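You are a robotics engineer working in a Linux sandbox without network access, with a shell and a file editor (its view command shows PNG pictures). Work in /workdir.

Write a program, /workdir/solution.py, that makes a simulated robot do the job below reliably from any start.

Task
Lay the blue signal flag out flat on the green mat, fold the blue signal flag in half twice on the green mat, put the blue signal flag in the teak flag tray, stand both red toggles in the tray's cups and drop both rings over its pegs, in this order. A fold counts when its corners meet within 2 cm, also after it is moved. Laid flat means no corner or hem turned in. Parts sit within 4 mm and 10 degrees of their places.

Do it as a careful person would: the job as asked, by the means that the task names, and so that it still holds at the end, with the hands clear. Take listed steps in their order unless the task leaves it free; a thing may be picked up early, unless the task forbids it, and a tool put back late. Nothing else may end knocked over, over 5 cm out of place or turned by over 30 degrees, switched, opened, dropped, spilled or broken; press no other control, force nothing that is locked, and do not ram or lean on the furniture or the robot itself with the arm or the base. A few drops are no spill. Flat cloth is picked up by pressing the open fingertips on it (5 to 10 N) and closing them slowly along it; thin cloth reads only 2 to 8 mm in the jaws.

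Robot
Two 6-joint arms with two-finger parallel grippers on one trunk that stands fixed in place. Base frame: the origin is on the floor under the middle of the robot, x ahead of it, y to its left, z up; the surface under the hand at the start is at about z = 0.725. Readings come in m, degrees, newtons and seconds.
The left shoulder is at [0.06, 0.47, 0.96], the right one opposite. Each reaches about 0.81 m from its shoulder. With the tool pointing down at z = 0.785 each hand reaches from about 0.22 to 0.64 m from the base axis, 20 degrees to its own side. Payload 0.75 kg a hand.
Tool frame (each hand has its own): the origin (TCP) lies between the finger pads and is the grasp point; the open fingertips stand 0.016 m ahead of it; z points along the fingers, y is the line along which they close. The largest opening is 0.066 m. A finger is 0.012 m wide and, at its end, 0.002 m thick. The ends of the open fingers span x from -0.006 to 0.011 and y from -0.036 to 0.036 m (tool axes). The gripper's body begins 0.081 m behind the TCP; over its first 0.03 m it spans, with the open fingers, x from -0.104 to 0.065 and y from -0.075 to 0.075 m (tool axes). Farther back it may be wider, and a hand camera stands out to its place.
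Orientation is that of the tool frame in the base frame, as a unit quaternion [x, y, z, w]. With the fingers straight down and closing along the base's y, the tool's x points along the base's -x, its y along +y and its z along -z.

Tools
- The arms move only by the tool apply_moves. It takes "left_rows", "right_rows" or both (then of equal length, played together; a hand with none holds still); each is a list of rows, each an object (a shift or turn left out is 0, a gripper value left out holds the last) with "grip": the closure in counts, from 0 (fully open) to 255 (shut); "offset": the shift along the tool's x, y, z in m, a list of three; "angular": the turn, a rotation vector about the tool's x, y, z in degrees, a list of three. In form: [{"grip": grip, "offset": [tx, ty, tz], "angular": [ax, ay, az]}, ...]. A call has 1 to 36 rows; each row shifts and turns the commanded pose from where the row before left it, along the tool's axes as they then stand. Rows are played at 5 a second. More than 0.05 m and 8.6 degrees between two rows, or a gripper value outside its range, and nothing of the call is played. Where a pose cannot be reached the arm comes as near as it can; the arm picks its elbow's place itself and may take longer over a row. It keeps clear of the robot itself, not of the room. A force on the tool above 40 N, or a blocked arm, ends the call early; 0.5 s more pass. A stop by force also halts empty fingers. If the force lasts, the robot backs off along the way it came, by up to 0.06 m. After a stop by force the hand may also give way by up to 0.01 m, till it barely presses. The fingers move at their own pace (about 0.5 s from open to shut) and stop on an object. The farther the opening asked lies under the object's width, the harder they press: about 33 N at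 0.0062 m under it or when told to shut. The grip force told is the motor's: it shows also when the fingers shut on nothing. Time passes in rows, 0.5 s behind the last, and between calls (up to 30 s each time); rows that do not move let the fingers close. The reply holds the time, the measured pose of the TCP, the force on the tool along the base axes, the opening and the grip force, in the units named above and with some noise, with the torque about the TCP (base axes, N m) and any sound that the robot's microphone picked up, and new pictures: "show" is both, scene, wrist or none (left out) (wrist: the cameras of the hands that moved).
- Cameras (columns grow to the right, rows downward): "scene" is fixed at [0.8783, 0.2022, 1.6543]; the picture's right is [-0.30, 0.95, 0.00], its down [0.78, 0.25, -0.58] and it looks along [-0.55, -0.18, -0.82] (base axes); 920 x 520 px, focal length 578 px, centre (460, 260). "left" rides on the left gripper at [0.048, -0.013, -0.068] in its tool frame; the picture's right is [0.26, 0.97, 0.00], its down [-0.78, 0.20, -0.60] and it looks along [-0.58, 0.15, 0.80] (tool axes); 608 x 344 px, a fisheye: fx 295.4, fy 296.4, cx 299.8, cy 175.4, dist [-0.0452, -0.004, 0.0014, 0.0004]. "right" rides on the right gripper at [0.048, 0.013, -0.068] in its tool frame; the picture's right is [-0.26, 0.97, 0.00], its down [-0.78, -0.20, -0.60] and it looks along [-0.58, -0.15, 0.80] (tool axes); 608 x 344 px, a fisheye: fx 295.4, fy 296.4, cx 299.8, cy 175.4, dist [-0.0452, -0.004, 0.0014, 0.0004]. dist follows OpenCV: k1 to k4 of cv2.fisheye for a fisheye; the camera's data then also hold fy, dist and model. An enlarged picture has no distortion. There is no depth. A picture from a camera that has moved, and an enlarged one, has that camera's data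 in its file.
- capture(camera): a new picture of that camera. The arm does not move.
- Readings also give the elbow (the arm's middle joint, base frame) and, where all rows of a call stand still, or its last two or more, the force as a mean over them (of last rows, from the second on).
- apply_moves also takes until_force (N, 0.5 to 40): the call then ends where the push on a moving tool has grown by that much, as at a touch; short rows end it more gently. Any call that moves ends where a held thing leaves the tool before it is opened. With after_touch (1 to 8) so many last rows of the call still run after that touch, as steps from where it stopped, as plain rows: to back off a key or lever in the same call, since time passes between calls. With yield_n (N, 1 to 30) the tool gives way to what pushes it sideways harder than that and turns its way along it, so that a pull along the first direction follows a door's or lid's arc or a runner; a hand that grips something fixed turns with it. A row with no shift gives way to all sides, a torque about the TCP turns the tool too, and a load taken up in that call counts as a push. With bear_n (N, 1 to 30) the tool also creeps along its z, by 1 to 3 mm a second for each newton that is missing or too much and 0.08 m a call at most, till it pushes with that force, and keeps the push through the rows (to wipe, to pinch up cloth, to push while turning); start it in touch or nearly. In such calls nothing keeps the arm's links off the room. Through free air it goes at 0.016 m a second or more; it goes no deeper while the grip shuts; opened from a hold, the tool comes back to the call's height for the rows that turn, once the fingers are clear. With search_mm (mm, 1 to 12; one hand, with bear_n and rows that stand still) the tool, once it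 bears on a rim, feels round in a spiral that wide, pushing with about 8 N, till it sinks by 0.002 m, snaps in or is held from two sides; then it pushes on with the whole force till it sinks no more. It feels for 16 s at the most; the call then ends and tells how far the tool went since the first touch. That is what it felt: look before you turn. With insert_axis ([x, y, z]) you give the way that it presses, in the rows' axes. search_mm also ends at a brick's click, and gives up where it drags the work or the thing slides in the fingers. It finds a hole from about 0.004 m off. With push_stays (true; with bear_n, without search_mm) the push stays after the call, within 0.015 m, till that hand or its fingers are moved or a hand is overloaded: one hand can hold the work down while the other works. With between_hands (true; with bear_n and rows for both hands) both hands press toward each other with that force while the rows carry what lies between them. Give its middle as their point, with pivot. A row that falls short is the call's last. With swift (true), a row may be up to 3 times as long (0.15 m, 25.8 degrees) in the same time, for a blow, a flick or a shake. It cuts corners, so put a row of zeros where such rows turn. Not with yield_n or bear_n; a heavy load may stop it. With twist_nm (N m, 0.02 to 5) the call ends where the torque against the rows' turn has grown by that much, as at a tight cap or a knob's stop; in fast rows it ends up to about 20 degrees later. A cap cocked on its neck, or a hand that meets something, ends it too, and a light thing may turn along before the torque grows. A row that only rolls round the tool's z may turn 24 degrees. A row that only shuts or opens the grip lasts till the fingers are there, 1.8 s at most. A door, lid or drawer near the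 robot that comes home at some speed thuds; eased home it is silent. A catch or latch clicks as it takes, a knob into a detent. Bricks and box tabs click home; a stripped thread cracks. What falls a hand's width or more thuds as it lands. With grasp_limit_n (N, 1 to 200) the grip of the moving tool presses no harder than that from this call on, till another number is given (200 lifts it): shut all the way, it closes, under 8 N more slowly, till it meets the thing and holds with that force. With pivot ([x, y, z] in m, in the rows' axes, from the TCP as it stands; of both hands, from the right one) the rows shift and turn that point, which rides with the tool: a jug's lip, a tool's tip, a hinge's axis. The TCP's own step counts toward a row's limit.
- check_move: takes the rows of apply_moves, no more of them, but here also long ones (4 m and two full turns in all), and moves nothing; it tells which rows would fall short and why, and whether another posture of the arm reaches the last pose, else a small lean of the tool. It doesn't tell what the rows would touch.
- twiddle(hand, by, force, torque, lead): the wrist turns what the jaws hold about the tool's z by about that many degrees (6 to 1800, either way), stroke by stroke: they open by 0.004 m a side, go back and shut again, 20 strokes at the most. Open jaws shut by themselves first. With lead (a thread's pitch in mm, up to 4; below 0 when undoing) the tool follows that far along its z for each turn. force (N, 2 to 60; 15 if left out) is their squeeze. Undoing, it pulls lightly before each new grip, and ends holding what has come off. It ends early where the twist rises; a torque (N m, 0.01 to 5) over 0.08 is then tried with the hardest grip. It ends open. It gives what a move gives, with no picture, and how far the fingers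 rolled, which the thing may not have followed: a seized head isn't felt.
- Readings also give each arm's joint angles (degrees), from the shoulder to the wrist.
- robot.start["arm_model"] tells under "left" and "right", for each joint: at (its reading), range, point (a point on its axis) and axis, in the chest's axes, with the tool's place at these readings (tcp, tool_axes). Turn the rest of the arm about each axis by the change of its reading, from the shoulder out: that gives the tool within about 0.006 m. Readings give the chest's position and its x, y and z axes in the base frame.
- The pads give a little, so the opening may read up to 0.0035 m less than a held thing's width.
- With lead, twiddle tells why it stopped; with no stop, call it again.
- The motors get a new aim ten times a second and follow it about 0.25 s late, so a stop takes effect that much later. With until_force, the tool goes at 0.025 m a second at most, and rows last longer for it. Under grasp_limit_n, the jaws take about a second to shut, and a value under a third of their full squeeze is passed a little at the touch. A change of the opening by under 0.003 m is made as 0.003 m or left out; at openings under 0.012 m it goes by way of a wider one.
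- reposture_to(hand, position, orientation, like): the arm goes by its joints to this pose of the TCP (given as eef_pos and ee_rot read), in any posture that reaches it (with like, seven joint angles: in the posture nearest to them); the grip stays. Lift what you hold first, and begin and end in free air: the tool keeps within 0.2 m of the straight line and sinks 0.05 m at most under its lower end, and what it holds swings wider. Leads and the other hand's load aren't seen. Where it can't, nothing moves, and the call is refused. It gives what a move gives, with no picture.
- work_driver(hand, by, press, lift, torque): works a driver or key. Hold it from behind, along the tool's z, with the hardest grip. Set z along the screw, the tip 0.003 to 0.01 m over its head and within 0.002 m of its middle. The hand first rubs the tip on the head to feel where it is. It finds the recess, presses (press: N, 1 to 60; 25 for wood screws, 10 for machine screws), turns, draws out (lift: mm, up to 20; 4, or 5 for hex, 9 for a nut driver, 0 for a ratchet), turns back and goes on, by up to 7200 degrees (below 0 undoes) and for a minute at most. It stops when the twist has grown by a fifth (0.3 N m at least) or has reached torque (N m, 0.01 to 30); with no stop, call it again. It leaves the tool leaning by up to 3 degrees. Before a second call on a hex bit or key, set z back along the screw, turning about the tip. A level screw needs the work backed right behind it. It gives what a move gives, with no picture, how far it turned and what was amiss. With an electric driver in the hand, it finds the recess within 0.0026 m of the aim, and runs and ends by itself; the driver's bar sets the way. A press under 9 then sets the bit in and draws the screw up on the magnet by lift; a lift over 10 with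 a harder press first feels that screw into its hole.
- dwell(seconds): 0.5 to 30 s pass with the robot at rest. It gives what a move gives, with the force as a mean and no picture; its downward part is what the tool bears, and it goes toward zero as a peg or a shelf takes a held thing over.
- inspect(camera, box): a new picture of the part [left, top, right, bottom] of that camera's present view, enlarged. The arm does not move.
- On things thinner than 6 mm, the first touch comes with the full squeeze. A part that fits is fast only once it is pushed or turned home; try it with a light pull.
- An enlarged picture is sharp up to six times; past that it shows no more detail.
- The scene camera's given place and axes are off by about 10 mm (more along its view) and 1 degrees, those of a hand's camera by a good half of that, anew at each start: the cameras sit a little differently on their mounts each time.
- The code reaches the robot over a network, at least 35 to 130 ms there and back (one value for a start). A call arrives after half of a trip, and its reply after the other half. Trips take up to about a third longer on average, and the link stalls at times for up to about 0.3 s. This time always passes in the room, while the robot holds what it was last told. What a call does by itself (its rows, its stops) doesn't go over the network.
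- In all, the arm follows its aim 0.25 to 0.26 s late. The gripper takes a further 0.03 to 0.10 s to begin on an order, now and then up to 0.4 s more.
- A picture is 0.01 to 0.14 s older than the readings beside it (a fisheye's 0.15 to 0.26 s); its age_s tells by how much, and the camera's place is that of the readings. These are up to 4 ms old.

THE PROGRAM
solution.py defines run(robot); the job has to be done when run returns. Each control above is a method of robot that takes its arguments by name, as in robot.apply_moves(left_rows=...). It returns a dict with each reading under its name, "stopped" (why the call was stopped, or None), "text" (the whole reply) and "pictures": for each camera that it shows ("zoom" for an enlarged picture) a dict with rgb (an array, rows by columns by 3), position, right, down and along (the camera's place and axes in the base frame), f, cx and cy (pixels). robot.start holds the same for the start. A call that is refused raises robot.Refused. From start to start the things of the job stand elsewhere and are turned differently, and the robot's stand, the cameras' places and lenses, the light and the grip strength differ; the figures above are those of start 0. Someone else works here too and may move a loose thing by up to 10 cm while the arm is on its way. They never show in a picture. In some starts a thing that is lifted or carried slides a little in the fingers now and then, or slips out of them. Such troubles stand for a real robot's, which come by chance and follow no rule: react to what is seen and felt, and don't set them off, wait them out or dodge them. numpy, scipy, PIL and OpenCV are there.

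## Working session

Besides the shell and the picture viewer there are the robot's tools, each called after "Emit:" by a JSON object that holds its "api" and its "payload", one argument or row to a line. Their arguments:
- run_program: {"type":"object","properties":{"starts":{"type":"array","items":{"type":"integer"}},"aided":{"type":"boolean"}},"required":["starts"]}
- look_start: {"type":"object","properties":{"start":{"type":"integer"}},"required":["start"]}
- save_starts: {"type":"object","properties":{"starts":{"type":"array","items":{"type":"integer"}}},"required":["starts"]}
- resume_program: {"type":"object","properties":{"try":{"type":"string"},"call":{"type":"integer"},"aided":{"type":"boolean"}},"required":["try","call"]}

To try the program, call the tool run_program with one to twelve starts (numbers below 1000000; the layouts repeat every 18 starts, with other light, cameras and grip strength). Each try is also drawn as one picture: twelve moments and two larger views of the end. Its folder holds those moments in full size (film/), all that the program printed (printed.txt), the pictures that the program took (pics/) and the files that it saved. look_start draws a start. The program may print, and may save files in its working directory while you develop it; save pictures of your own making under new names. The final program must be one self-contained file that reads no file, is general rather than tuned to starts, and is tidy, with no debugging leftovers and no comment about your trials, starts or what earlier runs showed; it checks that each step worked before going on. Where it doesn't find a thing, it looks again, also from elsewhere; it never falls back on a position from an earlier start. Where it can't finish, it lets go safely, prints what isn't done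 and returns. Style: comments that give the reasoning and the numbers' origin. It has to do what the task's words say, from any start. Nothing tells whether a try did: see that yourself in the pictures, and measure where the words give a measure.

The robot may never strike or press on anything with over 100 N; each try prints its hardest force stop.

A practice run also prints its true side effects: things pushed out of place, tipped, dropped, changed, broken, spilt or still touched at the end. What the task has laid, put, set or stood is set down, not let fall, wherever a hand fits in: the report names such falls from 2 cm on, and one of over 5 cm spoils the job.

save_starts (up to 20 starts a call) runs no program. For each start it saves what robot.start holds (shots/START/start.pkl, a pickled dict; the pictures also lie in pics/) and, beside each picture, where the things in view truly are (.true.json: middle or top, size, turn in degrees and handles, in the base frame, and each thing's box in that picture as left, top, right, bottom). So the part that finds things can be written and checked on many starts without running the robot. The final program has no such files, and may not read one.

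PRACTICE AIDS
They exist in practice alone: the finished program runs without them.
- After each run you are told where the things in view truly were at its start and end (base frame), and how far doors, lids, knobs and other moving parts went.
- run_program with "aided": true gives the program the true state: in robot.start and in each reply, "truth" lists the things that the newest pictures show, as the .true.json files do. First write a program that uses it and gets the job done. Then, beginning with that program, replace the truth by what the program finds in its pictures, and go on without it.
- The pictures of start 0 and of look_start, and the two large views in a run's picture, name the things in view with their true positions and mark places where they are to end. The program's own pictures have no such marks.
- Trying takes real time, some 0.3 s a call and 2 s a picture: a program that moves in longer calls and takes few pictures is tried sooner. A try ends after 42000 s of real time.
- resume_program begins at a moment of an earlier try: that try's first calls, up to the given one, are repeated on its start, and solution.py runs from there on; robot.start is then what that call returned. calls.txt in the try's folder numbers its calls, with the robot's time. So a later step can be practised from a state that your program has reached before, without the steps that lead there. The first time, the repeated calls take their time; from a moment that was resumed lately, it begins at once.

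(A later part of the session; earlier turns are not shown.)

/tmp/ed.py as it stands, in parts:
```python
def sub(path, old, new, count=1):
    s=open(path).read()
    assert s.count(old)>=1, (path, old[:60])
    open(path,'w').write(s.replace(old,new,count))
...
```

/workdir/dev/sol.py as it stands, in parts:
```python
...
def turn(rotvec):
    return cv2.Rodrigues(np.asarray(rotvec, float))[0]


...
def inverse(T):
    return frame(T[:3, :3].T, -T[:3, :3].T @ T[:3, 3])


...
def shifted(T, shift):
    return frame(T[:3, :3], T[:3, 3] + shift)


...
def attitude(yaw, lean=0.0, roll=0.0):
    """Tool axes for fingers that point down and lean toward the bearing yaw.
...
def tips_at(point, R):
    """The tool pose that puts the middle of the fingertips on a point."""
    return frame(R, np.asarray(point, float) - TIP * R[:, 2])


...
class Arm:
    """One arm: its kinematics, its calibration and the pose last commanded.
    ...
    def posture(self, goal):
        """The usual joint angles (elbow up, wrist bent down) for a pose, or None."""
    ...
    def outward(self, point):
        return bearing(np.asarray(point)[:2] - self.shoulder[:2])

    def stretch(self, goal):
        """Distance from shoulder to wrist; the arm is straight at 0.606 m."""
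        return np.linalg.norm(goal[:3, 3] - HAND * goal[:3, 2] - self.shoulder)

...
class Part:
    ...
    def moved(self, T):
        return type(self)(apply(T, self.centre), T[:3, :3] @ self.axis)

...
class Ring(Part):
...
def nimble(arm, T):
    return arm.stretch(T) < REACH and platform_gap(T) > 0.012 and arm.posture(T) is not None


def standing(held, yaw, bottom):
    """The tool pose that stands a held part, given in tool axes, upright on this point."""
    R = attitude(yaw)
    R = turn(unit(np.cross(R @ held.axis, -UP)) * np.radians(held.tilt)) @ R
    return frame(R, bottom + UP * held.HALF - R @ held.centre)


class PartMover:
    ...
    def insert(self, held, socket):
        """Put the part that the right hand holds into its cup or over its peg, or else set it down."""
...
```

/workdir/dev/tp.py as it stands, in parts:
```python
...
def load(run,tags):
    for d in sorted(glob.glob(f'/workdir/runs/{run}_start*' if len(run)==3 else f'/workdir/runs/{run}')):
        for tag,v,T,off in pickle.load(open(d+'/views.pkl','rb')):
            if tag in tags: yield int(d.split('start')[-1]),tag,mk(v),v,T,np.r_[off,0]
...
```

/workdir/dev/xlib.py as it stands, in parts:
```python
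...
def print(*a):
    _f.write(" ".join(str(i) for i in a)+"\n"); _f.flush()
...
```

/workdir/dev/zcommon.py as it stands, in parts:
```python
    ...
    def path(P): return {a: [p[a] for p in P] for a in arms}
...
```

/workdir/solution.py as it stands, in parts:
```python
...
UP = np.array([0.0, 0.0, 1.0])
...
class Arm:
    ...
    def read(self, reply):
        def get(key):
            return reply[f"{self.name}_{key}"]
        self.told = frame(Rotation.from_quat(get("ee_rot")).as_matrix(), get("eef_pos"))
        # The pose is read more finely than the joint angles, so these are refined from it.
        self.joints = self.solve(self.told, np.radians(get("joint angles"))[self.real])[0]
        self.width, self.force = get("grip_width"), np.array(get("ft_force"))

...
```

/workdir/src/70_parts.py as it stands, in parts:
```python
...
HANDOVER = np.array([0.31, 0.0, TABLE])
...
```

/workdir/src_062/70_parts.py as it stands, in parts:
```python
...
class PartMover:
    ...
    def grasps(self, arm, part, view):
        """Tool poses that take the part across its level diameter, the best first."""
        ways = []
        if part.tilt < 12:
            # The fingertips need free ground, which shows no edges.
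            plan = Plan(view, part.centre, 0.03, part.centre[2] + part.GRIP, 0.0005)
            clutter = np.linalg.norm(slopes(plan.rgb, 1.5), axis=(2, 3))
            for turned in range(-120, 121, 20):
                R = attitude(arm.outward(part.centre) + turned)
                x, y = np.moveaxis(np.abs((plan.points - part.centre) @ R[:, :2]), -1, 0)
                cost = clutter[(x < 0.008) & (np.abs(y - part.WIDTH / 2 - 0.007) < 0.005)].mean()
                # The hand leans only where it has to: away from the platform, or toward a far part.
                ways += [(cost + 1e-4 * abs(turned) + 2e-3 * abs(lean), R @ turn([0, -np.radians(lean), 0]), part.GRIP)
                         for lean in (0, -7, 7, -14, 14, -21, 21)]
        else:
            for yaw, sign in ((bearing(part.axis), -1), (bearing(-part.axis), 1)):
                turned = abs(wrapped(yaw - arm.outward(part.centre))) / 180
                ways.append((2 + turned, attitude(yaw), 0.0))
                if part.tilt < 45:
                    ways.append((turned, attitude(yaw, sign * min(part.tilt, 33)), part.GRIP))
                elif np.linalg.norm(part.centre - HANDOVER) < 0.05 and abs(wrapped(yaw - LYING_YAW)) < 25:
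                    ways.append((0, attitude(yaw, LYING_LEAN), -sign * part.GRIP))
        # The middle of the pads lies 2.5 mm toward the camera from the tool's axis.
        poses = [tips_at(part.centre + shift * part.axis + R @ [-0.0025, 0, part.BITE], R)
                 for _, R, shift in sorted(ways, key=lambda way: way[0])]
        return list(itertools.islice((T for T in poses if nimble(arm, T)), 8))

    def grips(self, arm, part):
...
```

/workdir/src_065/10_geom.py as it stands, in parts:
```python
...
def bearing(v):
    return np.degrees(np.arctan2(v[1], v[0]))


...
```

```bash
cd /workdir; ls; wc -l solution.py src/*.py; python3 dev/lint.py solution.py -u; tail -30 runs/062_start268/calls.txt | cut -c1-220
```

```text
dev
pics
runs
shots
solution.py
src
src_058
src_062
src_064
src_065
src_old
src_old2
src_old3
src_old4
src_old5
src_old6
src_old7
start0
  2215 solution.py
    18 src/00_head.py
   236 src/10_geom.py
   289 src/20_arm.py
    28 src/25_clear.py
   198 src/30_calib.py
   138 src/40_touch.py
   177 src/45_flag_sight.py
    99 src/46_tray_sight.py
   172 src/47_part_sight.py
    94 src/50_tray.py
   145 src/60_flag.py
   345 src/65_fold.py
   261 src/70_parts.py
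    47 src/90_run.py
  4462 total
long lines []
318 422.9 s inspect
319 423.2 s inspect
320 424.9 s apply_moves
321 425.7 s apply_moves
322 426.5 s apply_moves
323 427.4 s apply_moves
324 428.2 s apply_moves
325 429.1 s apply_moves
326 430.4 s apply_moves
327 431.6 s apply_moves
328 433.1 s apply_moves
329 433.2 s capture
330 435.3 s apply_moves
331 437.0 s apply_moves
332 437.1 s inspect
333 437.5 s inspect
334 438.8 s apply_moves
335 438.9 s inspect
336 439.3 s inspect
337 441.2 s apply_moves
338 441.4 s inspect
339 444.1 s apply_moves
340 444.2 s inspect
341 445.6 s apply_moves
342 446.5 s apply_moves
343 447.3 s apply_moves
344 449.0 s apply_moves
345 450.1 s apply_moves
346 451.4 s apply_moves
347 453.0 s apply_moves
```

```bash
cd /workdir; cat src/70_parts.py src/90_run.py
```

```text
# ---------------------------------------------------------------- stowing toggles and rings

# Only the left hand reaches the loose parts and only the right one the tray, so
# each part is passed on by this place on the mat.
HANDOVER = np.array([0.31, 0.0, TABLE])
# A lying toggle is taken along the first bearing with the fingers leaning back, and stood
# up along the second with them leaning forward: the hand stays 28 mm off the table both times.
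LYING_YAW, LYING_LEAN, RAISING_YAW = -45, -35, 120


def nimble(arm, T):
    return arm.stretch(T) < REACH and platform_gap(T) > 0.012 and arm.posture(T) is not None


def standing(held, yaw, bottom):
    """The tool pose that stands a held part, given in tool axes, upright on this point."""
    R = attitude(yaw)
    R = turn(unit(np.cross(R @ held.axis, -UP)) * np.radians(held.tilt)) @ R
    return frame(R, bottom + UP * held.HALF - R @ held.centre)


class PartMover:
    """Finds the toggles and rings and brings them to their cups and pegs."""

    def __init__(self, rig, keeper):
        self.rig, self.keeper = rig, keeper
        self.filled, self.misses, self.last = [], 0, None

    def arm_for(self, point):
        """The arm that works at this place; the other one gets out of its way."""
        arm = self.rig.right if point[1] < 0.04 else self.rig.left
        retire(self.rig, [self.rig.other(arm)])
        return arm

    def guesses(self, kind):
        """Places where such a part may be: where it just was, then by the scene camera, then by hand."""
        rig, half = self.rig, np.array([0.19, 0.22])
        if self.last is not None:
            yield kind(self.last)
        retire(rig, rig.arms)
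        # The mat comes first, so that the hand-over place is free for the next part.
        for middle in ([0.4, 0.0], [0.4, 0.38], [0.4, -0.38]):
            view = rig.overhead(middle, half)
            dbg('keep', rig, 'zone', view)
            yield from kind.candidates(view, middle, half)
        for y, x in itertools.product((0.32, 0.54, 0.08, -0.16, -0.4), (0.32, 0.52)):
            arm = self.arm_for([x, y])
            pose = lookout(arm, at([x, y], TABLE), 0.26, arm.outward([x, y]))
            view = rig.peer({arm: pose}, jaws={arm: JAW})[arm]
            dbg('keep', rig, 'sweep', view)
            yield from kind.candidates(view, [x, y], 0.15)

    def is_loose(self, part):
        return all(np.linalg.norm((part.centre - self.keeper.tray.world(socket))[:2]) > 0.022
                   for socket in self.filled)

    def examine(self, guess):
        """The part near this guess from close by, with the picture that shows it; or None."""
        rig, arm = self.rig, self.arm_for(guess.centre)
        poses = (lookout(arm, guess.centre, 0.19, arm.outward(guess.centre) + turned, lean)
                 for lean in (0, -20) for turned in (0, -40, 40))
        pose = next((T for T in poses if nimble(arm, T)), None)
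        if pose is None:
            return None
        view = rig.peer({arm: pose}, jaws={arm: JAW})[arm]
        dbg('keep', rig, 'look', view)
        for rough in list(filter(self.is_loose, guess.candidates(view, guess.centre, 0.05)))[:2]:
            zoom = rig.close_up(arm, view, box_corners(rough.centre - 0.03, rough.centre + 0.03))
            part = rough.fitted(zoom)
            dbg('part', rig, 'lookz', part, zoom)
            if part:
                return part, zoom
        return None

    def search(self, kind):
        for _ in range(2):
            for guess in filter(self.is_loose, self.guesses(kind)):
                found = self.examine(guess)
                if found:
                    return found
        raise Trouble(f"a {kind.NAME} is not to be found")

    def grasps(self, arm, part, view):
        """Tool poses that take the part across its level diameter, the best first."""
        ways = []
        if part.tilt < 12:
            # The fingertips need free ground, which shows no edges.
            plan = Plan(view, part.centre, 0.03, part.centre[2] + part.GRIP, 0.0005)
            clutter = np.linalg.norm(slopes(plan.rgb, 1.5), axis=(2, 3))
            for turned in range(-120, 121, 20):
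                R = attitude(arm.outward(part.centre) + turned)
                x, y = np.moveaxis(np.abs((plan.points - part.centre) @ R[:, :2]), -1, 0)
                cost = clutter[(x < 0.008) & (np.abs(y - part.WIDTH / 2 - 0.007) < 0.005)].mean()
                # The hand leans only where it has to: away from the platform, or toward a far part.
                for lean in (0, -7, 7, -14, 14, -21, 21):
                    ways.append((cost + 1e-4 * abs(turned) + 2e-3 * abs(lean),
                                 R @ turn([0, -np.radians(lean), 0]), part.GRIP))
        else:
            for yaw, sign in ((bearing(part.axis), -1), (bearing(-part.axis), 1)):
                turned = abs(wrapped(yaw - arm.outward(part.centre))) / 180
                ways.append((2 + turned, attitude(yaw), 0.0))
                if part.tilt < 45:
                    ways.append((turned, attitude(yaw, sign * min(part.tilt, 33)), part.GRIP))
                elif np.linalg.norm(part.centre - HANDOVER) < 0.05 and abs(wrapped(yaw - LYING_YAW)) < 25:
                    ways.append((0, attitude(yaw, LYING_LEAN), -sign * part.GRIP))
        # The middle of the pads lies 2.5 mm toward the camera from the tool's axis.
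        poses = [tips_at(part.centre + shift * part.axis + R @ [-0.0025, 0, part.BITE], R)
                 for _, R, shift in sorted(ways, key=lambda way: way[0])]
        # The arm also has to reach the place from which the hand comes down.
        good = (T for T in poses
                if nimble(arm, T) and arm.posture(shifted(T, UP * 0.025 - 0.04 * T[:3, 2])) is not None)
        return list(itertools.islice(good, 8))

    def grips(self, arm, part):
        """Whether the jaws read this part's width, less the 1.5 mm that the pads give."""
        return abs(arm.width + 0.0015 - part.WIDTH) < 0.003

    def pick(self, arm, part, view):
        """Take the part; returns it in tool axes, or None with the hand open and clear."""
        rig, grasps = self.rig, self.grasps(arm, part, view)
        if not grasps:
            raise Trouble(f"a {part.NAME} lies out of reach")
        # After a miss the hand comes another way, and opens less so that it fits into a gap.
        grasp = grasps[2 * (self.misses // 2) % len(grasps)]
        opening = part.WIDTH + (0.015, 0.008)[self.misses % 2]
        view = rig.peer({arm: shifted(grasp, -0.04 * grasp[:3, 2])}, 0.06, jaws={arm: opening})[arm]
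        zoom = rig.close_up(arm, view, part.surround(0.008))
        fresh = part.fitted(zoom, known=True)
        dbg('part', rig, 'hoverz', fresh, zoom)
        if fresh is None:
            return None
        grasp = shifted(grasp, fresh.centre - part.centre)
        rig.home_in({arm: grasp}, (0.02, 0.009, 0.0))
        dbg('goal', rig, 'grasp', arm, grasp)
        if tips_of(arm.pose)[2] < tips_of(grasp)[2] + 0.003:
            rig.hold([arm], 3, jaws={arm: 0})
            dbg('arm', rig, 'shut', arm)
            if self.grips(arm, part):
                self.misses = 0
                return fresh.moved(inverse(arm.pose))
        self.misses += 1
        self.let_go(arm, opening)
        return None

    def let_go(self, arm, opening):
        self.rig.hold([arm], 2, jaws={arm: opening})
        self.rig.move({arm: [shifted(arm.pose, UP * h) for h in (0.012, 0.045)]}, 0.08)

    def carry(self, arm, held, pose, clearance):
        """Bring the held part to a pose with its bottom so high, and measure it in the jaws there.

        Returns it and the camera's picture; a part that has slipped out is None.
        """
        rig = self.rig
        below = tips_of(arm.pose)[2] - held.moved(arm.pose).points()[:, 2].min()
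        view = rig.peer({arm: pose}, clearance + max(below, 0.0 if held.tilt < 30 else 0.02))[arm]
        fresh = None
        if self.grips(arm, held):
            part = held.moved(arm.pose)
            zoom = rig.close_up(arm, view, part.surround(0.008))
            fresh = part.fitted(zoom, known=True) or part
            dbg('part', rig, 'heldz', fresh, zoom)
        dbg('arm', rig, 'carried', arm)
        return fresh and fresh.moved(inverse(arm.pose)), view

    def set_down(self, arm, held):
        """Stand the held part on the hand-over place, or lay it there if it is held crosswise."""
        def goal():
            if held.tilt < 25:
                return standing(held, arm.outward(HANDOVER), HANDOVER)
            if arm is self.rig.right and held.RED and held.tilt < 65 and abs(bearing(held.axis)) < 20:
                return standing(held, RAISING_YAW, HANDOVER)
            R = attitude(LYING_YAW)
            return frame(R, HANDOVER - at(R @ held.centre, (held.points() @ R[2]).min()))
        opening, self.last = held.WIDTH + 0.012, HANDOVER + UP * held.HALF
        held, _ = self.carry(arm, held, shifted(goal(), UP * 0.025), 0.032)
        if held and not self.rig.reply["stopped"]:
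            self.rig.home_in({arm: goal()}, (0.014, 0.006, 0.0005))
            dbg('goal', self.rig, 'down', arm, goal())
        self.let_go(arm, opening)

    def enter(self, held, mouth):
        """Lower the held part from the pose at its socket's mouth to its seat; tells whether it went in."""
        rig, arm = self.rig, self.rig.right
        for _ in range(3):
            rig.move({arm: shifted(mouth, UP * 0.018)}, 0.1)
            rig.home_in({arm: mouth}, (0.011, 0.006, 0.0015))
            dbg('goal', rig, 'mouth', arm, mouth)
            if np.linalg.norm((arm.pose - mouth)[:2, 3]) < held.PLAY:
                break
        for depth in (0.0035, 0.007):
            rig.move({arm: shifted(mouth, -UP * depth)}, 0.04, free=False)
            dbg('goal', rig, 'in', arm, mouth)
            if arm.force[2] > 8:
                rig.move({arm: shifted(mouth, UP * 0.012)}, 0.06)
                return False
        bottom = held.moved(arm.pose).centre[2] - held.HALF
        rig.move({arm: shifted(arm.pose, UP * (TABLE + held.SEAT - bottom))}, 0.04)
        dbg('goal', rig, 'seat', arm, mouth)
        return True

    def insert(self, held, socket):
        """Put the part that the right hand holds into its cup or over its peg, or else set it down."""
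        rig, arm, tray = self.rig, self.rig.right, self.keeper.tray
        expected, ahead, opening = tray.world(socket), heading(tray.yaw), held.WIDTH + 0.009
        # What is measured is least sure along the camera's view, so further attempts aim to either side.
        for shift in (0.0, -0.0013, 0.0013):
            # The part waits 22 mm beyond the socket, where it does not hide it.
            hover = standing(held, tray.yaw, at(expected + 0.022 * ahead, TABLE + held.CARRY))
            held, view = self.carry(arm, held, hover, held.CARRY)
            if held is None:
                break
            zoom = rig.close_up(arm, view, box_corners(expected - 0.022, expected + 0.022))
            top = held.SOCKET(expected).fitted(zoom)
            dbg('keep', rig, 'socketz', zoom)
            dbg('log', 'socket off', top and mm(top.centre - expected), 'held', mm(held.centre), round(held.tilt))
            if top is None or held.tilt > 15:
                return self.set_down(arm, held)
            if self.enter(held, standing(held, tray.yaw, top.centre + shift * ahead)):
                break
        else:
            return self.set_down(arm, held)
        self.let_go(arm, opening)

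    def bring(self, kind, socket):
        """Take one loose part, by way of the hand-over place, to this socket."""
        for _ in range(10):
            part, view = self.search(kind)
            arm, self.last = self.arm_for(part.centre), part.centre
            held = self.pick(arm, part, view)
            if held and arm is self.rig.right and held.tilt < 15:
                self.last = None
                return self.insert(held, socket)
            if held:
                self.set_down(arm, held)

    def vacant(self, kind, sockets):
        """Those of the sockets that hold no such part within 4 mm and 10 degrees, by a fresh look."""
        rig, arm = self.rig, self.arm_for(HANDOVER)
        tray, vacant, self.filled = self.keeper.find(), [], []
        view = rig.peer({arm: lookout(arm, tray.world(sockets).mean(0), 0.19, tray.yaw)})[arm]
        for socket in sockets:
            seat = kind(at(tray.world(socket), TABLE + Tray.SEATS + kind.HALF))
            zoom = rig.close_up(arm, view, seat.surround(0.012))
            part = seat.fitted(zoom, known=True)
            dbg('part', rig, 'seatz', part, zoom)
            # A part that is not in its place stands at least 21 mm beside it or 13 mm too high.
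            if part and part.tilt < 10 and np.all(np.abs(part.centre - seat.centre) < [0.012, 0.012, 0.008]):
                self.filled.append(socket)
            else:
                vacant.append(socket)
        return vacant

    def stow(self, kind, sockets):
        for _ in range(8):
            vacant = self.vacant(kind, sockets)
            if not vacant:
                return
            self.keeper.make_room(HANDOVER[0], HANDOVER[1] - 0.06)
            self.bring(kind, vacant[0])
        raise Trouble(f"a {kind.NAME} does not go into its place")
# ---------------------------------------------------------------- the job

STEPS = ["lay the flag flat and fold it twice", "put the flag in the tray", "stand the toggles in the cups",
         "drop the rings over the pegs", "slide the tray back to its place"]


def job(rig):
    """Do the steps in their order; yields after each one that has been seen to hold."""
    mat, keeper = calibrate(rig), TrayKeeper(rig)
    dbg('calibrated', rig, mat)
    mover, places = PartMover(rig, keeper), [(Toggle, Tray.CUPS), (Ring, Tray.PEGS)]
    middle = fold_flag(rig, mat, keeper)
    yield
    stow_flag(rig, keeper, middle)
    dbg('shape', rig, 'STOWED')
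    yield
    for kind, sockets in places:
        mover.stow(kind, sockets)
        yield
    keeper.put_back()
    # The parts are looked at once more after that ride, and put right if need be.
    for kind, sockets in places:
        mover.stow(kind, sockets)
    keeper.put_back()
    dbg('shape', rig, 'END')
    yield


def let_go_safely(rig):
    """Lower whatever a hand still holds until it touches, open, and take both hands clear."""
    for arm in rig.arms:
        if arm.grip > 250 and arm.width > 0.0006:
            down = at(tips_of(arm.pose), TABLE + 0.003) - tips_of(arm.pose)
            rig.move({arm: shifted(arm.pose, down)}, 0.05, free=False, until_force=8)
            rig.hold([arm], 2, jaws={arm: min(arm.width + 0.012, JAW)})
    retire(rig, rig.arms)


def run(robot):
    rig, undone = Rig(robot), list(STEPS)
    try:
        for _ in job(rig):
            undone.pop(0)
    except (Trouble, robot.Refused) as trouble:
        print(f"Stopped: {trouble}.")
    print("Not done: " + "; ".join(undone) + "." if undone else "All done.")
    let_go_safely(rig)
```

```bash
cd /workdir; cat src/20_arm.py src/25_clear.py; cat runs/062_start268/printed.txt | tail; tail -12 runs/062_start268/calls.txt; ls runs/062_start268/pics | tail -12
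```

```text
# ---------------------------------------------------------------- arms and cameras

HAND = 0.2      # from the wrist's centre to the TCP, as in the arm model
# How far each joint trails its command through friction, measured in free air.
STICTION = np.radians([0.2, 1.0, 0.5, 0.25, 0.42, 0.35])
# The torque per radian of lead, from how far the hand gives under a known push.
STIFFNESS = np.array([200.0, 200.0, 170.0, 30.0, 45.0, 30.0])


class SceneCamera:
    name = "scene"

    def __init__(self):
        self.mount, self.balance = np.zeros(6), np.ones(3)

    def camera_pose(self, told, joints):
        return told @ nudge(self.mount)


class Arm:
    """One arm: its kinematics, its calibration and the pose last commanded.

    The readings come from the motors, so the true pose is that of joints which
    stand off by small constant angles. All callers work in true poses.
    """

    def __init__(self, name, start):
        self.name, self.side = name, 1 if name == "left" else -1
        model = start["arm_model"][name]
        self.real = [j for j, axis in enumerate(model["axis"]) if np.any(axis)]
        chest = frame(np.array(start["chest axes"]).T, start["chest position"])
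        self.axes = unit(np.array(model["axis"])[self.real] @ chest[:3, :3].T)
        self.points = apply(chest, np.array(model["point"])[self.real])
        self.zero = np.radians(model["at"])[self.real]
        self.limits = np.radians(model["range"])[self.real]
        u, _, v = np.linalg.svd(np.array(model["tool_axes"]).T)
        self.home = chest @ frame(u @ v, model["tcp"])
        self.shoulder = self.points[1]
        self.offsets, self.mount, self.balance = np.zeros(6), np.zeros(6), np.ones(3)
        self.joints = self.zero
        self.read(start)
        self.command, self.grip, self.push = self.joints, 0.0, np.zeros(3)

    def read(self, reply):
        def get(key):
            return reply[f"{self.name}_{key}"]
        self.told = frame(Rotation.from_quat(get("ee_rot")).as_matrix(), get("eef_pos"))
        # The pose is read more finely than the joint angles, so these are refined from it.
        self.joints = self.solve(self.told, np.radians(get("joint angles"))[self.real])[0]
        self.width, self.force = get("grip_width"), np.array(get("ft_force"))

    def chain(self, q):
        """Tool pose, joint axes and a point on each axis at the joint angles q."""
        T, axes, points = np.eye(4), [], []
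        for axis, point, angle in zip(self.axes, self.points, q - self.zero):
            axes.append(T[:3, :3] @ axis)
            points.append(T[:3, :3] @ point + T[:3, 3])
            R = turn(axis * angle)
            T = T @ frame(R, point - R @ point)
        return T @ self.home, np.array(axes), np.array(points)

    def solve(self, goal, q=None):
        """Joint angles for a tool pose by damped Newton steps, and whether they reach it."""
        q = np.array(self.joints if q is None else q)
        for _ in range(60):
            T, axes, points = self.chain(q)
            # The hand's length weighs turns against shifts.
            miss = np.r_[goal[:3, 3] - T[:3, 3], HAND * rotvec(goal[:3, :3] @ T[:3, :3].T)]
            if np.linalg.norm(miss) < 5e-5:
                return q, True
            J = np.c_[np.cross(axes, T[:3, 3] - points), HAND * axes].T
            step = np.linalg.solve(J.T @ J + 1e-5 * np.eye(6), J.T @ miss)
            q = np.clip(q + step * min(1, 0.3 / np.abs(step).max()), *self.limits.T)
        return q, False

    def posture(self, goal):
        """The usual joint angles (elbow up, wrist bent down) for a pose, or None."""
        azimuth = self.outward(goal[:3, 3] - HAND * goal[:3, 2])
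        roll = wrapped(bearing(goal[:3, 1]) - 90 - azimuth)
        for guess in (roll, roll - 360 * np.sign(roll)):
            q, reached = self.solve(goal, np.radians([-self.side * azimuth, 20, 100, 0, 60,
                                                      self.side * np.clip(guess, -170, 170)]))
            if reached and q[4] > 0:
                return q
        return None

    def error(self, q):
        """What turns a pose as read at the joint angles q into the true one."""
        return self.chain(q + self.offsets)[0] @ inverse(self.chain(q)[0])

    def camera_pose(self, told, joints):
        return self.error(joints) @ told @ nudge(self.mount)

    @property
    def pose(self):
        return self.chain(self.joints + self.offsets)[0]

    def outward(self, point):
        return bearing(np.asarray(point)[:2] - self.shoulder[:2])

    def stretch(self, goal):
        """Distance from shoulder to wrist; the arm is straight at 0.606 m."""
        return np.linalg.norm(goal[:3, 3] - HAND * goal[:3, 2] - self.shoulder)

    def line(self, goals, counts):
        """Joint angles (as read) along straight lines through true poses."""
        q, last, track = self.joints + self.offsets, self.pose, []
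        for goal, n in zip(goals, counts):
            for i in range(n):
                q = self.solve(between(last, goal, (i + 1) / n), q)[0]
                track.append(q - self.offsets)
            dbg('reach', self, goal, q)
            last = goal
        return track

    def bend(self, q, force):
        """The lead of each joint that makes the fingertips push with this force."""
        T, axes, points = self.chain(q)
        return np.cross(axes, tips_of(T) - points) @ force / STIFFNESS

    def commands(self, track, push):
        """Joint commands for a track: each joint is led by as much as friction holds it back.

        The push of the fingertips changes to the new one over the first rows.
        """
        lead = self.command - self.joints - self.bend(self.joints, self.push)
        last, out = self.joints, []
        for i, q in enumerate(track):
            lead = np.clip(lead + 6 * (q - last), -STICTION, STICTION)
            share = min(1, (i + 1) / min(len(track), 3))
            out.append(q + lead + self.bend(q, self.push + share * (push - self.push)))
            last = q
        self.push = push
        return out

    def reckon(self, track):
        """Correct the command, which the robot does not report, after a move in free air.

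        Pressing and stops shift it, but a joint that has just moved trails it by its stiction.
        """
        first = max(len(track) - 4, 0)
        asked, went = track[-1] - track[first], self.joints - track[first]
        moving = (np.abs(asked) > 1.5 * STICTION) | (first == 0) & (went * np.sign(asked) > 0.002)
        lead = np.clip(self.command - self.joints, -STICTION, STICTION)
        self.command = self.joints + np.where(moving, np.sign(asked) * STICTION, lead)


class Rig:
    """Both arms and the three cameras behind the robot's calls."""

    def __init__(self, robot):
        self.robot = robot
        self.left, self.right = self.arms = [Arm(n, robot.start) for n in ("left", "right")]
        self.scene = SceneCamera()
        self.reply = robot.start

    def other(self, arm):
        return self.right if arm is self.left else self.left

    def look(self, camera, box=None):
        if box is None:
            picture = self.robot.capture(camera=camera.name)["pictures"][camera.name]
        else:
            box = [int(round(b)) for b in box]
            picture = self.robot.inspect(camera=camera.name, box=box)["pictures"]["zoom"]
        return View(picture, camera, getattr(camera, "joints", None))

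    def play(self, commands, grips=None, **options):
        """Send each arm through its list of joint commands, one row each."""
        rows = {arm: [] for arm in commands}
        for k in range(len(next(iter(commands.values())))):
            ends = {arm: (arm.chain(arm.command)[0], arm.chain(c[k])[0]) for arm, c in commands.items()}
            # A row may shift by 0.05 m and turn by 8.6 degrees; swift ones by three times that.
            scale = 3 if options.get("swift") else 1
            n = max(count_rows(A, B, 0.049 * scale, 0.148 * scale) for A, B in ends.values())
            for arm, (A, B) in ends.items():
                arm.command = commands[arm][k]
                for i in range(n):
                    step = inverse(between(A, B, i / n)) @ between(A, B, (i + 1) / n)
                    rows[arm].append({"offset": step[:3, 3].round(6).tolist(),
                                      "angular": np.degrees(rotvec(step[:3, :3])).round(4).tolist()})
                    if grips and arm in grips:
                        arm.grip = rows[arm][-1]["grip"] = float(np.clip(grips[arm][k], 0, 255))
        for first in range(0, len(rows[arm]), 36):
            part = {a.name + "_rows": r[first:first + 36] for a, r in rows.items()}
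            self.reply = self.robot.apply_moves(**part, **options)
            for arm in self.arms:
                arm.read(self.reply)
            if self.reply["stopped"]:
                dbg('log', 'STOP', self.reply['t'], self.reply['stopped'][:70])
                for arm in commands:
                    arm.command = arm.joints
                break
        return self.reply

    def run(self, tracks, rest=0, free=True, jaws=None, push=None, **options):
        """Follow joint tracks, while the jaws go evenly to the given openings."""
        count = len(next(iter(tracks.values())))
        grips = {arm: np.linspace(arm.grip, 255 * (1 - width / JAW), count + 1)[1:]
                 for arm, width in (jaws or {}).items()}
        commands = {arm: arm.commands(track, push[arm] if push else np.zeros(3))
                    for arm, track in tracks.items()}
        starts = {arm: arm.joints for arm in tracks}
        reply = self.play({arm: c + c[-1:] * rest for arm, c in commands.items()},
                          {arm: np.r_[g, [g[-1]] * rest] for arm, g in grips.items()}, **options)
        if free and not push and not reply["stopped"] and "bear_n" not in options:
            for arm, track in tracks.items():
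                arm.reckon([starts[arm]] + track)
        return reply

    def move(self, paths, speed=0.15, **options):
        """Move on straight lines through true poses, the arms in step; speed is in m/s."""
        paths = {arm: p if isinstance(p, list) else [p] for arm, p in paths.items()}
        counts = np.max([[count_rows(A, B, speed / 5, 0.13) for A, B in zip([arm.pose] + p, p)]
                         for arm, p in paths.items()], axis=0)
        return self.run({arm: arm.line(p, counts) for arm, p in paths.items()}, **options)

    def travel(self, goals, height=0.08, **options):
        """Go up till all of each hand is so far above the table, across, and down to the goals."""
        def raised(T):
            lowest = min(apply(T, BODY_POINTS)[:, 2].min(), tips_of(T)[2] - 0.033 * abs(T[2, 1]))
            return shifted(T, UP * max(0.0, TABLE + height - lowest))
        ways = {arm: [arm.pose, raised(arm.pose), raised(goal), goal] for arm, goal in goals.items()}
        postures = {arm: arm.posture(way[2]) for arm, way in ways.items()}
        if any(q is None for q in postures.values()):
            raise Trouble("a place is out of reach")
        tracks = {arm: [arm.joints] for arm in goals}
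        for leg in range(3):
            count = max(count_rows(way[leg], way[leg + 1], 0.046, 0.135) for way in ways.values())
            if all(np.allclose(way[leg], way[leg + 1], atol=0.004) for way in ways.values()) and leg != 1:
                continue
            for arm, way in ways.items():
                q = first = tracks[arm][-1] + arm.offsets
                for share in np.arange(1, count + 1) / count:
                    T = between(way[leg], way[leg + 1], share)
                    if leg == 1:
                        # The joints choose the way round, so that none of them meets its stop.
                        q = first + share * (postures[arm] - first)
                        T[:3, :3] = arm.chain(q)[0][:3, :3]
                        T[0, 3] += max(0.0, 0.015 - platform_gap(T))
                    q = arm.solve(T, q)[0]
                    tracks[arm].append(q - arm.offsets)
        return self.run({arm: track[1:] for arm, track in tracks.items()}, **options)

    def peer(self, goals, height=0.08, **options):
        """Travel to these poses and return what each hand's camera sees there."""
        # The pictures are up to 0.26 s old, so the hands rest a moment first.
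        reply = self.travel(goals, height, rest=2, show="wrist", **options)
        return {arm: View(reply["pictures"][arm.name], arm, arm.joints) for arm in goals}

    def close_up(self, camera, view, points):
        """An enlarged picture round these points; view is the camera's present whole picture."""
        pixels, size = view.pixels(np.array(points)), np.array(view.rgb.shape[1::-1])
        low, high = np.clip(pixels.min(0), 0, size - 50), np.clip(pixels.max(0), 50, size)
        return self.look(camera, np.r_[low, np.maximum(high, low + 50)])

    def overhead(self, middle, half):
        """The scene camera's enlarged picture of the table so far round this middle."""
        whole = View(self.robot.start["pictures"]["scene"], self.scene)
        low, high = at(middle, TABLE) - at(half, 0), at(middle, TABLE) + at(half, 0)
        return self.close_up(self.scene, whole, box_corners(low, high))

    def home_in(self, goals, heights, force=10.0):
        """Come down over the goals by these heights; tells whether the way was free.

        Each step makes up for the last one's miss. Joints that keep turning one way
        are not held up by their stiction, so three steps mostly end within 1 mm;
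        if the hand is still too high, the last one is made again.
        """
        for step, height in enumerate(list(heights) + [heights[-1]] * 2):
            down = all(arm.pose[2, 3] < T[2, 3] + height + 0.0025 for arm, T in goals.items())
            if step >= len(heights) and down:
                break
            reply = self.move(lifted(goals, height), 0.07)
            if reply["stopped"] or any(arm.force[2] > force for arm in goals):
                return False
        return True

    def hold(self, arms, rows, jaws=None, **options):
        """Stand still for so many rows, while the jaws go to the given openings."""
        grips = {arm: np.linspace(arm.grip, 255 * (1 - width / JAW), rows + 1)[1:]
                 for arm, width in (jaws or {}).items()}
        return self.play({arm: [arm.command] * rows for arm in arms}, grips, **options)


def count_rows(A, B, shift, twist):
    """How many rows lead from one pose to another within these steps."""
    return int(np.ceil(max(np.linalg.norm(B[:3, 3] - A[:3, 3]) / shift,
                           np.linalg.norm(rotvec(A[:3, :3].T @ B[:3, :3])) / twist, 1)))
# ---------------------------------------------------------------- reach and clearance

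REACH = 0.588                          # the longest stretch of an arm that still leaves it nimble
PLATFORM = np.array([0.18, 0.835])     # front and top of the robot's own platform, as pictured
# The hand as boxes (low corner, high corner) in tool axes, measured in pictures:
# rail, body and wrist, stalk, the box on it, and the camera.
HAND_BOXES = np.array([
    [[-0.028, -0.076, -0.100], [0.028, 0.076, -0.074]],
    [[-0.030, -0.028, -0.225], [0.030, 0.028, -0.074]],
    [[-0.070, -0.020, -0.140], [-0.030, 0.020, -0.100]],
    [[-0.110, -0.026, -0.138], [-0.064, 0.026, -0.094]],
    [[0.028, -0.026, -0.094], [0.063, 0.026, -0.066]]])
BODY_POINTS = np.array([low + share * (high - low) for low, high in HAND_BOXES
                        for share in itertools.product(np.linspace(0, 1, 4), repeat=3)])


def platform_gap(T):
    p = apply(T, BODY_POINTS)
    return np.maximum(p[:, 0] - PLATFORM[0], p[:, 2] - PLATFORM[1]).min()


def hand_gap(A, B):
    """The least distance between the bodies of two hands."""
    def one_way(T):
        p = apply(T, BODY_POINTS)[:, None]
        out = np.maximum(HAND_BOXES[:, 0] - p, p - HAND_BOXES[:, 1])
        return np.linalg.norm(np.maximum(out, 0), axis=-1).min()
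    return min(one_way(inverse(A) @ B), one_way(inverse(B) @ A))
Stopped: a place is out of reach.
Not done: drop the rings over the pegs; slide the tray back to its place.
336 439.3 s inspect
337 441.2 s apply_moves
338 441.4 s inspect
339 444.1 s apply_moves
340 444.2 s inspect
341 445.6 s apply_moves
342 446.5 s apply_moves
343 447.3 s apply_moves
344 449.0 s apply_moves
345 450.1 s apply_moves
346 451.4 s apply_moves
347 453.0 s apply_moves
373_zoom.json
373_zoom.png
374_zoom.json
374_zoom.png
375_left.json
375_left.png
376_zoom.json
376_zoom.png
377_left.json
377_left.png
378_zoom.json
378_zoom.png
```

```bash
cd /workdir; cat > /tmp/t1.py <<'E'
import sys,pickle,glob
sys.path.insert(0,'dev')
import numpy as np
import sol as S
st=pickle.load(open(sorted(glob.glob('shots/*/start.pkl'))[0],'rb'))
arm=S.Arm('left',st)
for lean in (0,-7,7,-14,14,-21,21):
    R=S.attitude(0)@S.turn([0,-np.radians(lean),0])
    part=S.Ring(np.array([0.3,0.46,S.TABLE+S.Ring.HALF]))
    T=S.tips_at(part.centre+R@[-0.0025,0,part.BITE],R)
    held=part.moved(S.inverse(T))
    out=[]
    for turned in (0,-45,45,-90,90,-135,135,180):
        G=S.standing(held,arm.outward(S.HANDOVER)+turned,S.HANDOVER)
        out.append((int(S.nimble(arm,G)),int(arm.posture(S.shifted(G,S.UP*0.04)) is not None),round(arm.stretch(G),3)))
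    print(lean,round(held.tilt),out)
E
python3 /tmp/t1.py
```

```text
0 0 [(1, 1, np.float64(0.535)), (1, 1, np.float64(0.534)), (1, 1, np.float64(0.534)), (1, 1, np.float64(0.533)), (1, 1, np.float64(0.533)), (1, 1, np.float64(0.531)), (1, 1, np.float64(0.531)), (0, 0, np.float64(0.53))]
-7 7 [(1, 1, np.float64(0.561)), (1, 1, np.float64(0.553)), (1, 1, np.float64(0.553)), (0, 1, np.float64(0.533)), (1, 1, np.float64(0.533)), (0, 1, np.float64(0.513)), (1, 1, np.float64(0.513)), (0, 0, np.float64(0.504))]
7 7 [(1, 1, np.float64(0.509)), (1, 1, np.float64(0.516)), (1, 1, np.float64(0.516)), (1, 1, np.float64(0.533)), (1, 1, np.float64(0.533)), (1, 1, np.float64(0.55)), (1, 1, np.float64(0.55)), (0, 0, np.float64(0.556))]
-14 14 [(1, 1, np.float64(0.587)), (1, 1, np.float64(0.572)), (1, 1, np.float64(0.572)), (0, 1, np.float64(0.536)), (1, 1, np.float64(0.536)), (0, 1, np.float64(0.496)), (1, 1, np.float64(0.496)), (0, 0, np.float64(0.479))]
14 14 [(1, 1, np.float64(0.484)), (1, 1, np.float64(0.499)), (1, 1, np.float64(0.499)), (1, 1, np.float64(0.535)), (1, 1, np.float64(0.535)), (1, 1, np.float64(0.569)), (1, 1, np.float64(0.569)), (0, 0, np.float64(0.582))]
-21 21 [(0, 0, np.float64(0.612)), (0, 1, np.float64(0.591)), (0, 1, np.float64(0.591)), (0, 1, np.float64(0.539)), (1, 1, np.float64(0.539)), (0, 1, np.float64(0.481)), (1, 1, np.float64(0.481)), (0, 0, np.float64(0.455))]
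21 21 [(1, 1, np.float64(0.46)), (1, 1, np.float64(0.484)), (1, 1, np.float64(0.484)), (1, 1, np.float64(0.538)), (1, 1, np.float64(0.538)), (1, 1, np.float64(0.588)), (1, 1, np.float64(0.588)), (0, 0, np.float64(0.607))]
```

```bash
cd /workdir; cat > /tmp/e.py <<'E'
exec(open('/tmp/ed.py').read())
sub('src/70_parts.py','''        def goal():
            if held.tilt < 25:
                return standing(held, arm.outward(HANDOVER), HANDOVER)
''','''        # A leaning hand does not reach that place along every bearing.
        yaws = arm.outward(HANDOVER) + np.array([0, 45, -45, 90, -90])
        yaw = next((y for y in yaws if nimble(arm, standing(held, y, HANDOVER + UP * 0.025))), yaws[0])

        def goal():
            if held.tilt < 25:
                return standing(held, yaw, HANDOVER)
''')
sub('src/70_parts.py','''        # The arm also has to reach the place from which the hand comes down.
        good = (T for T in poses
                if nimble(arm, T) and arm.posture(shifted(T, UP * 0.025 - 0.04 * T[:3, 2])) is not None)
        return list(itertools.islice(good, 8))
''','''        return list(itertools.islice((T for T in poses if nimble(arm, T)), 8))
''')
E
python3 /tmp/e.py; grep -n "def unit" -A6 src/10_geom.py; python3 dev/build.py dev/full.py; timeout 250 python3 dev/dry9.py 3 2>&1 | tail -5; python3 dev/build.py; python3 dev/lint.py solution.py -u
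```

```text
3:def unit(v):
4-    v = np.asarray(v, float)
5-    return v / (np.linalg.norm(v, axis=-1, keepdims=True) + 1e-12)
6-
7-
8-def turn(rotvec):
9-    return cv2.Rodrigues(np.asarray(rotvec, float))[0]
All done.
3 0.415 -0.045 204.29999999999654

long lines []
```

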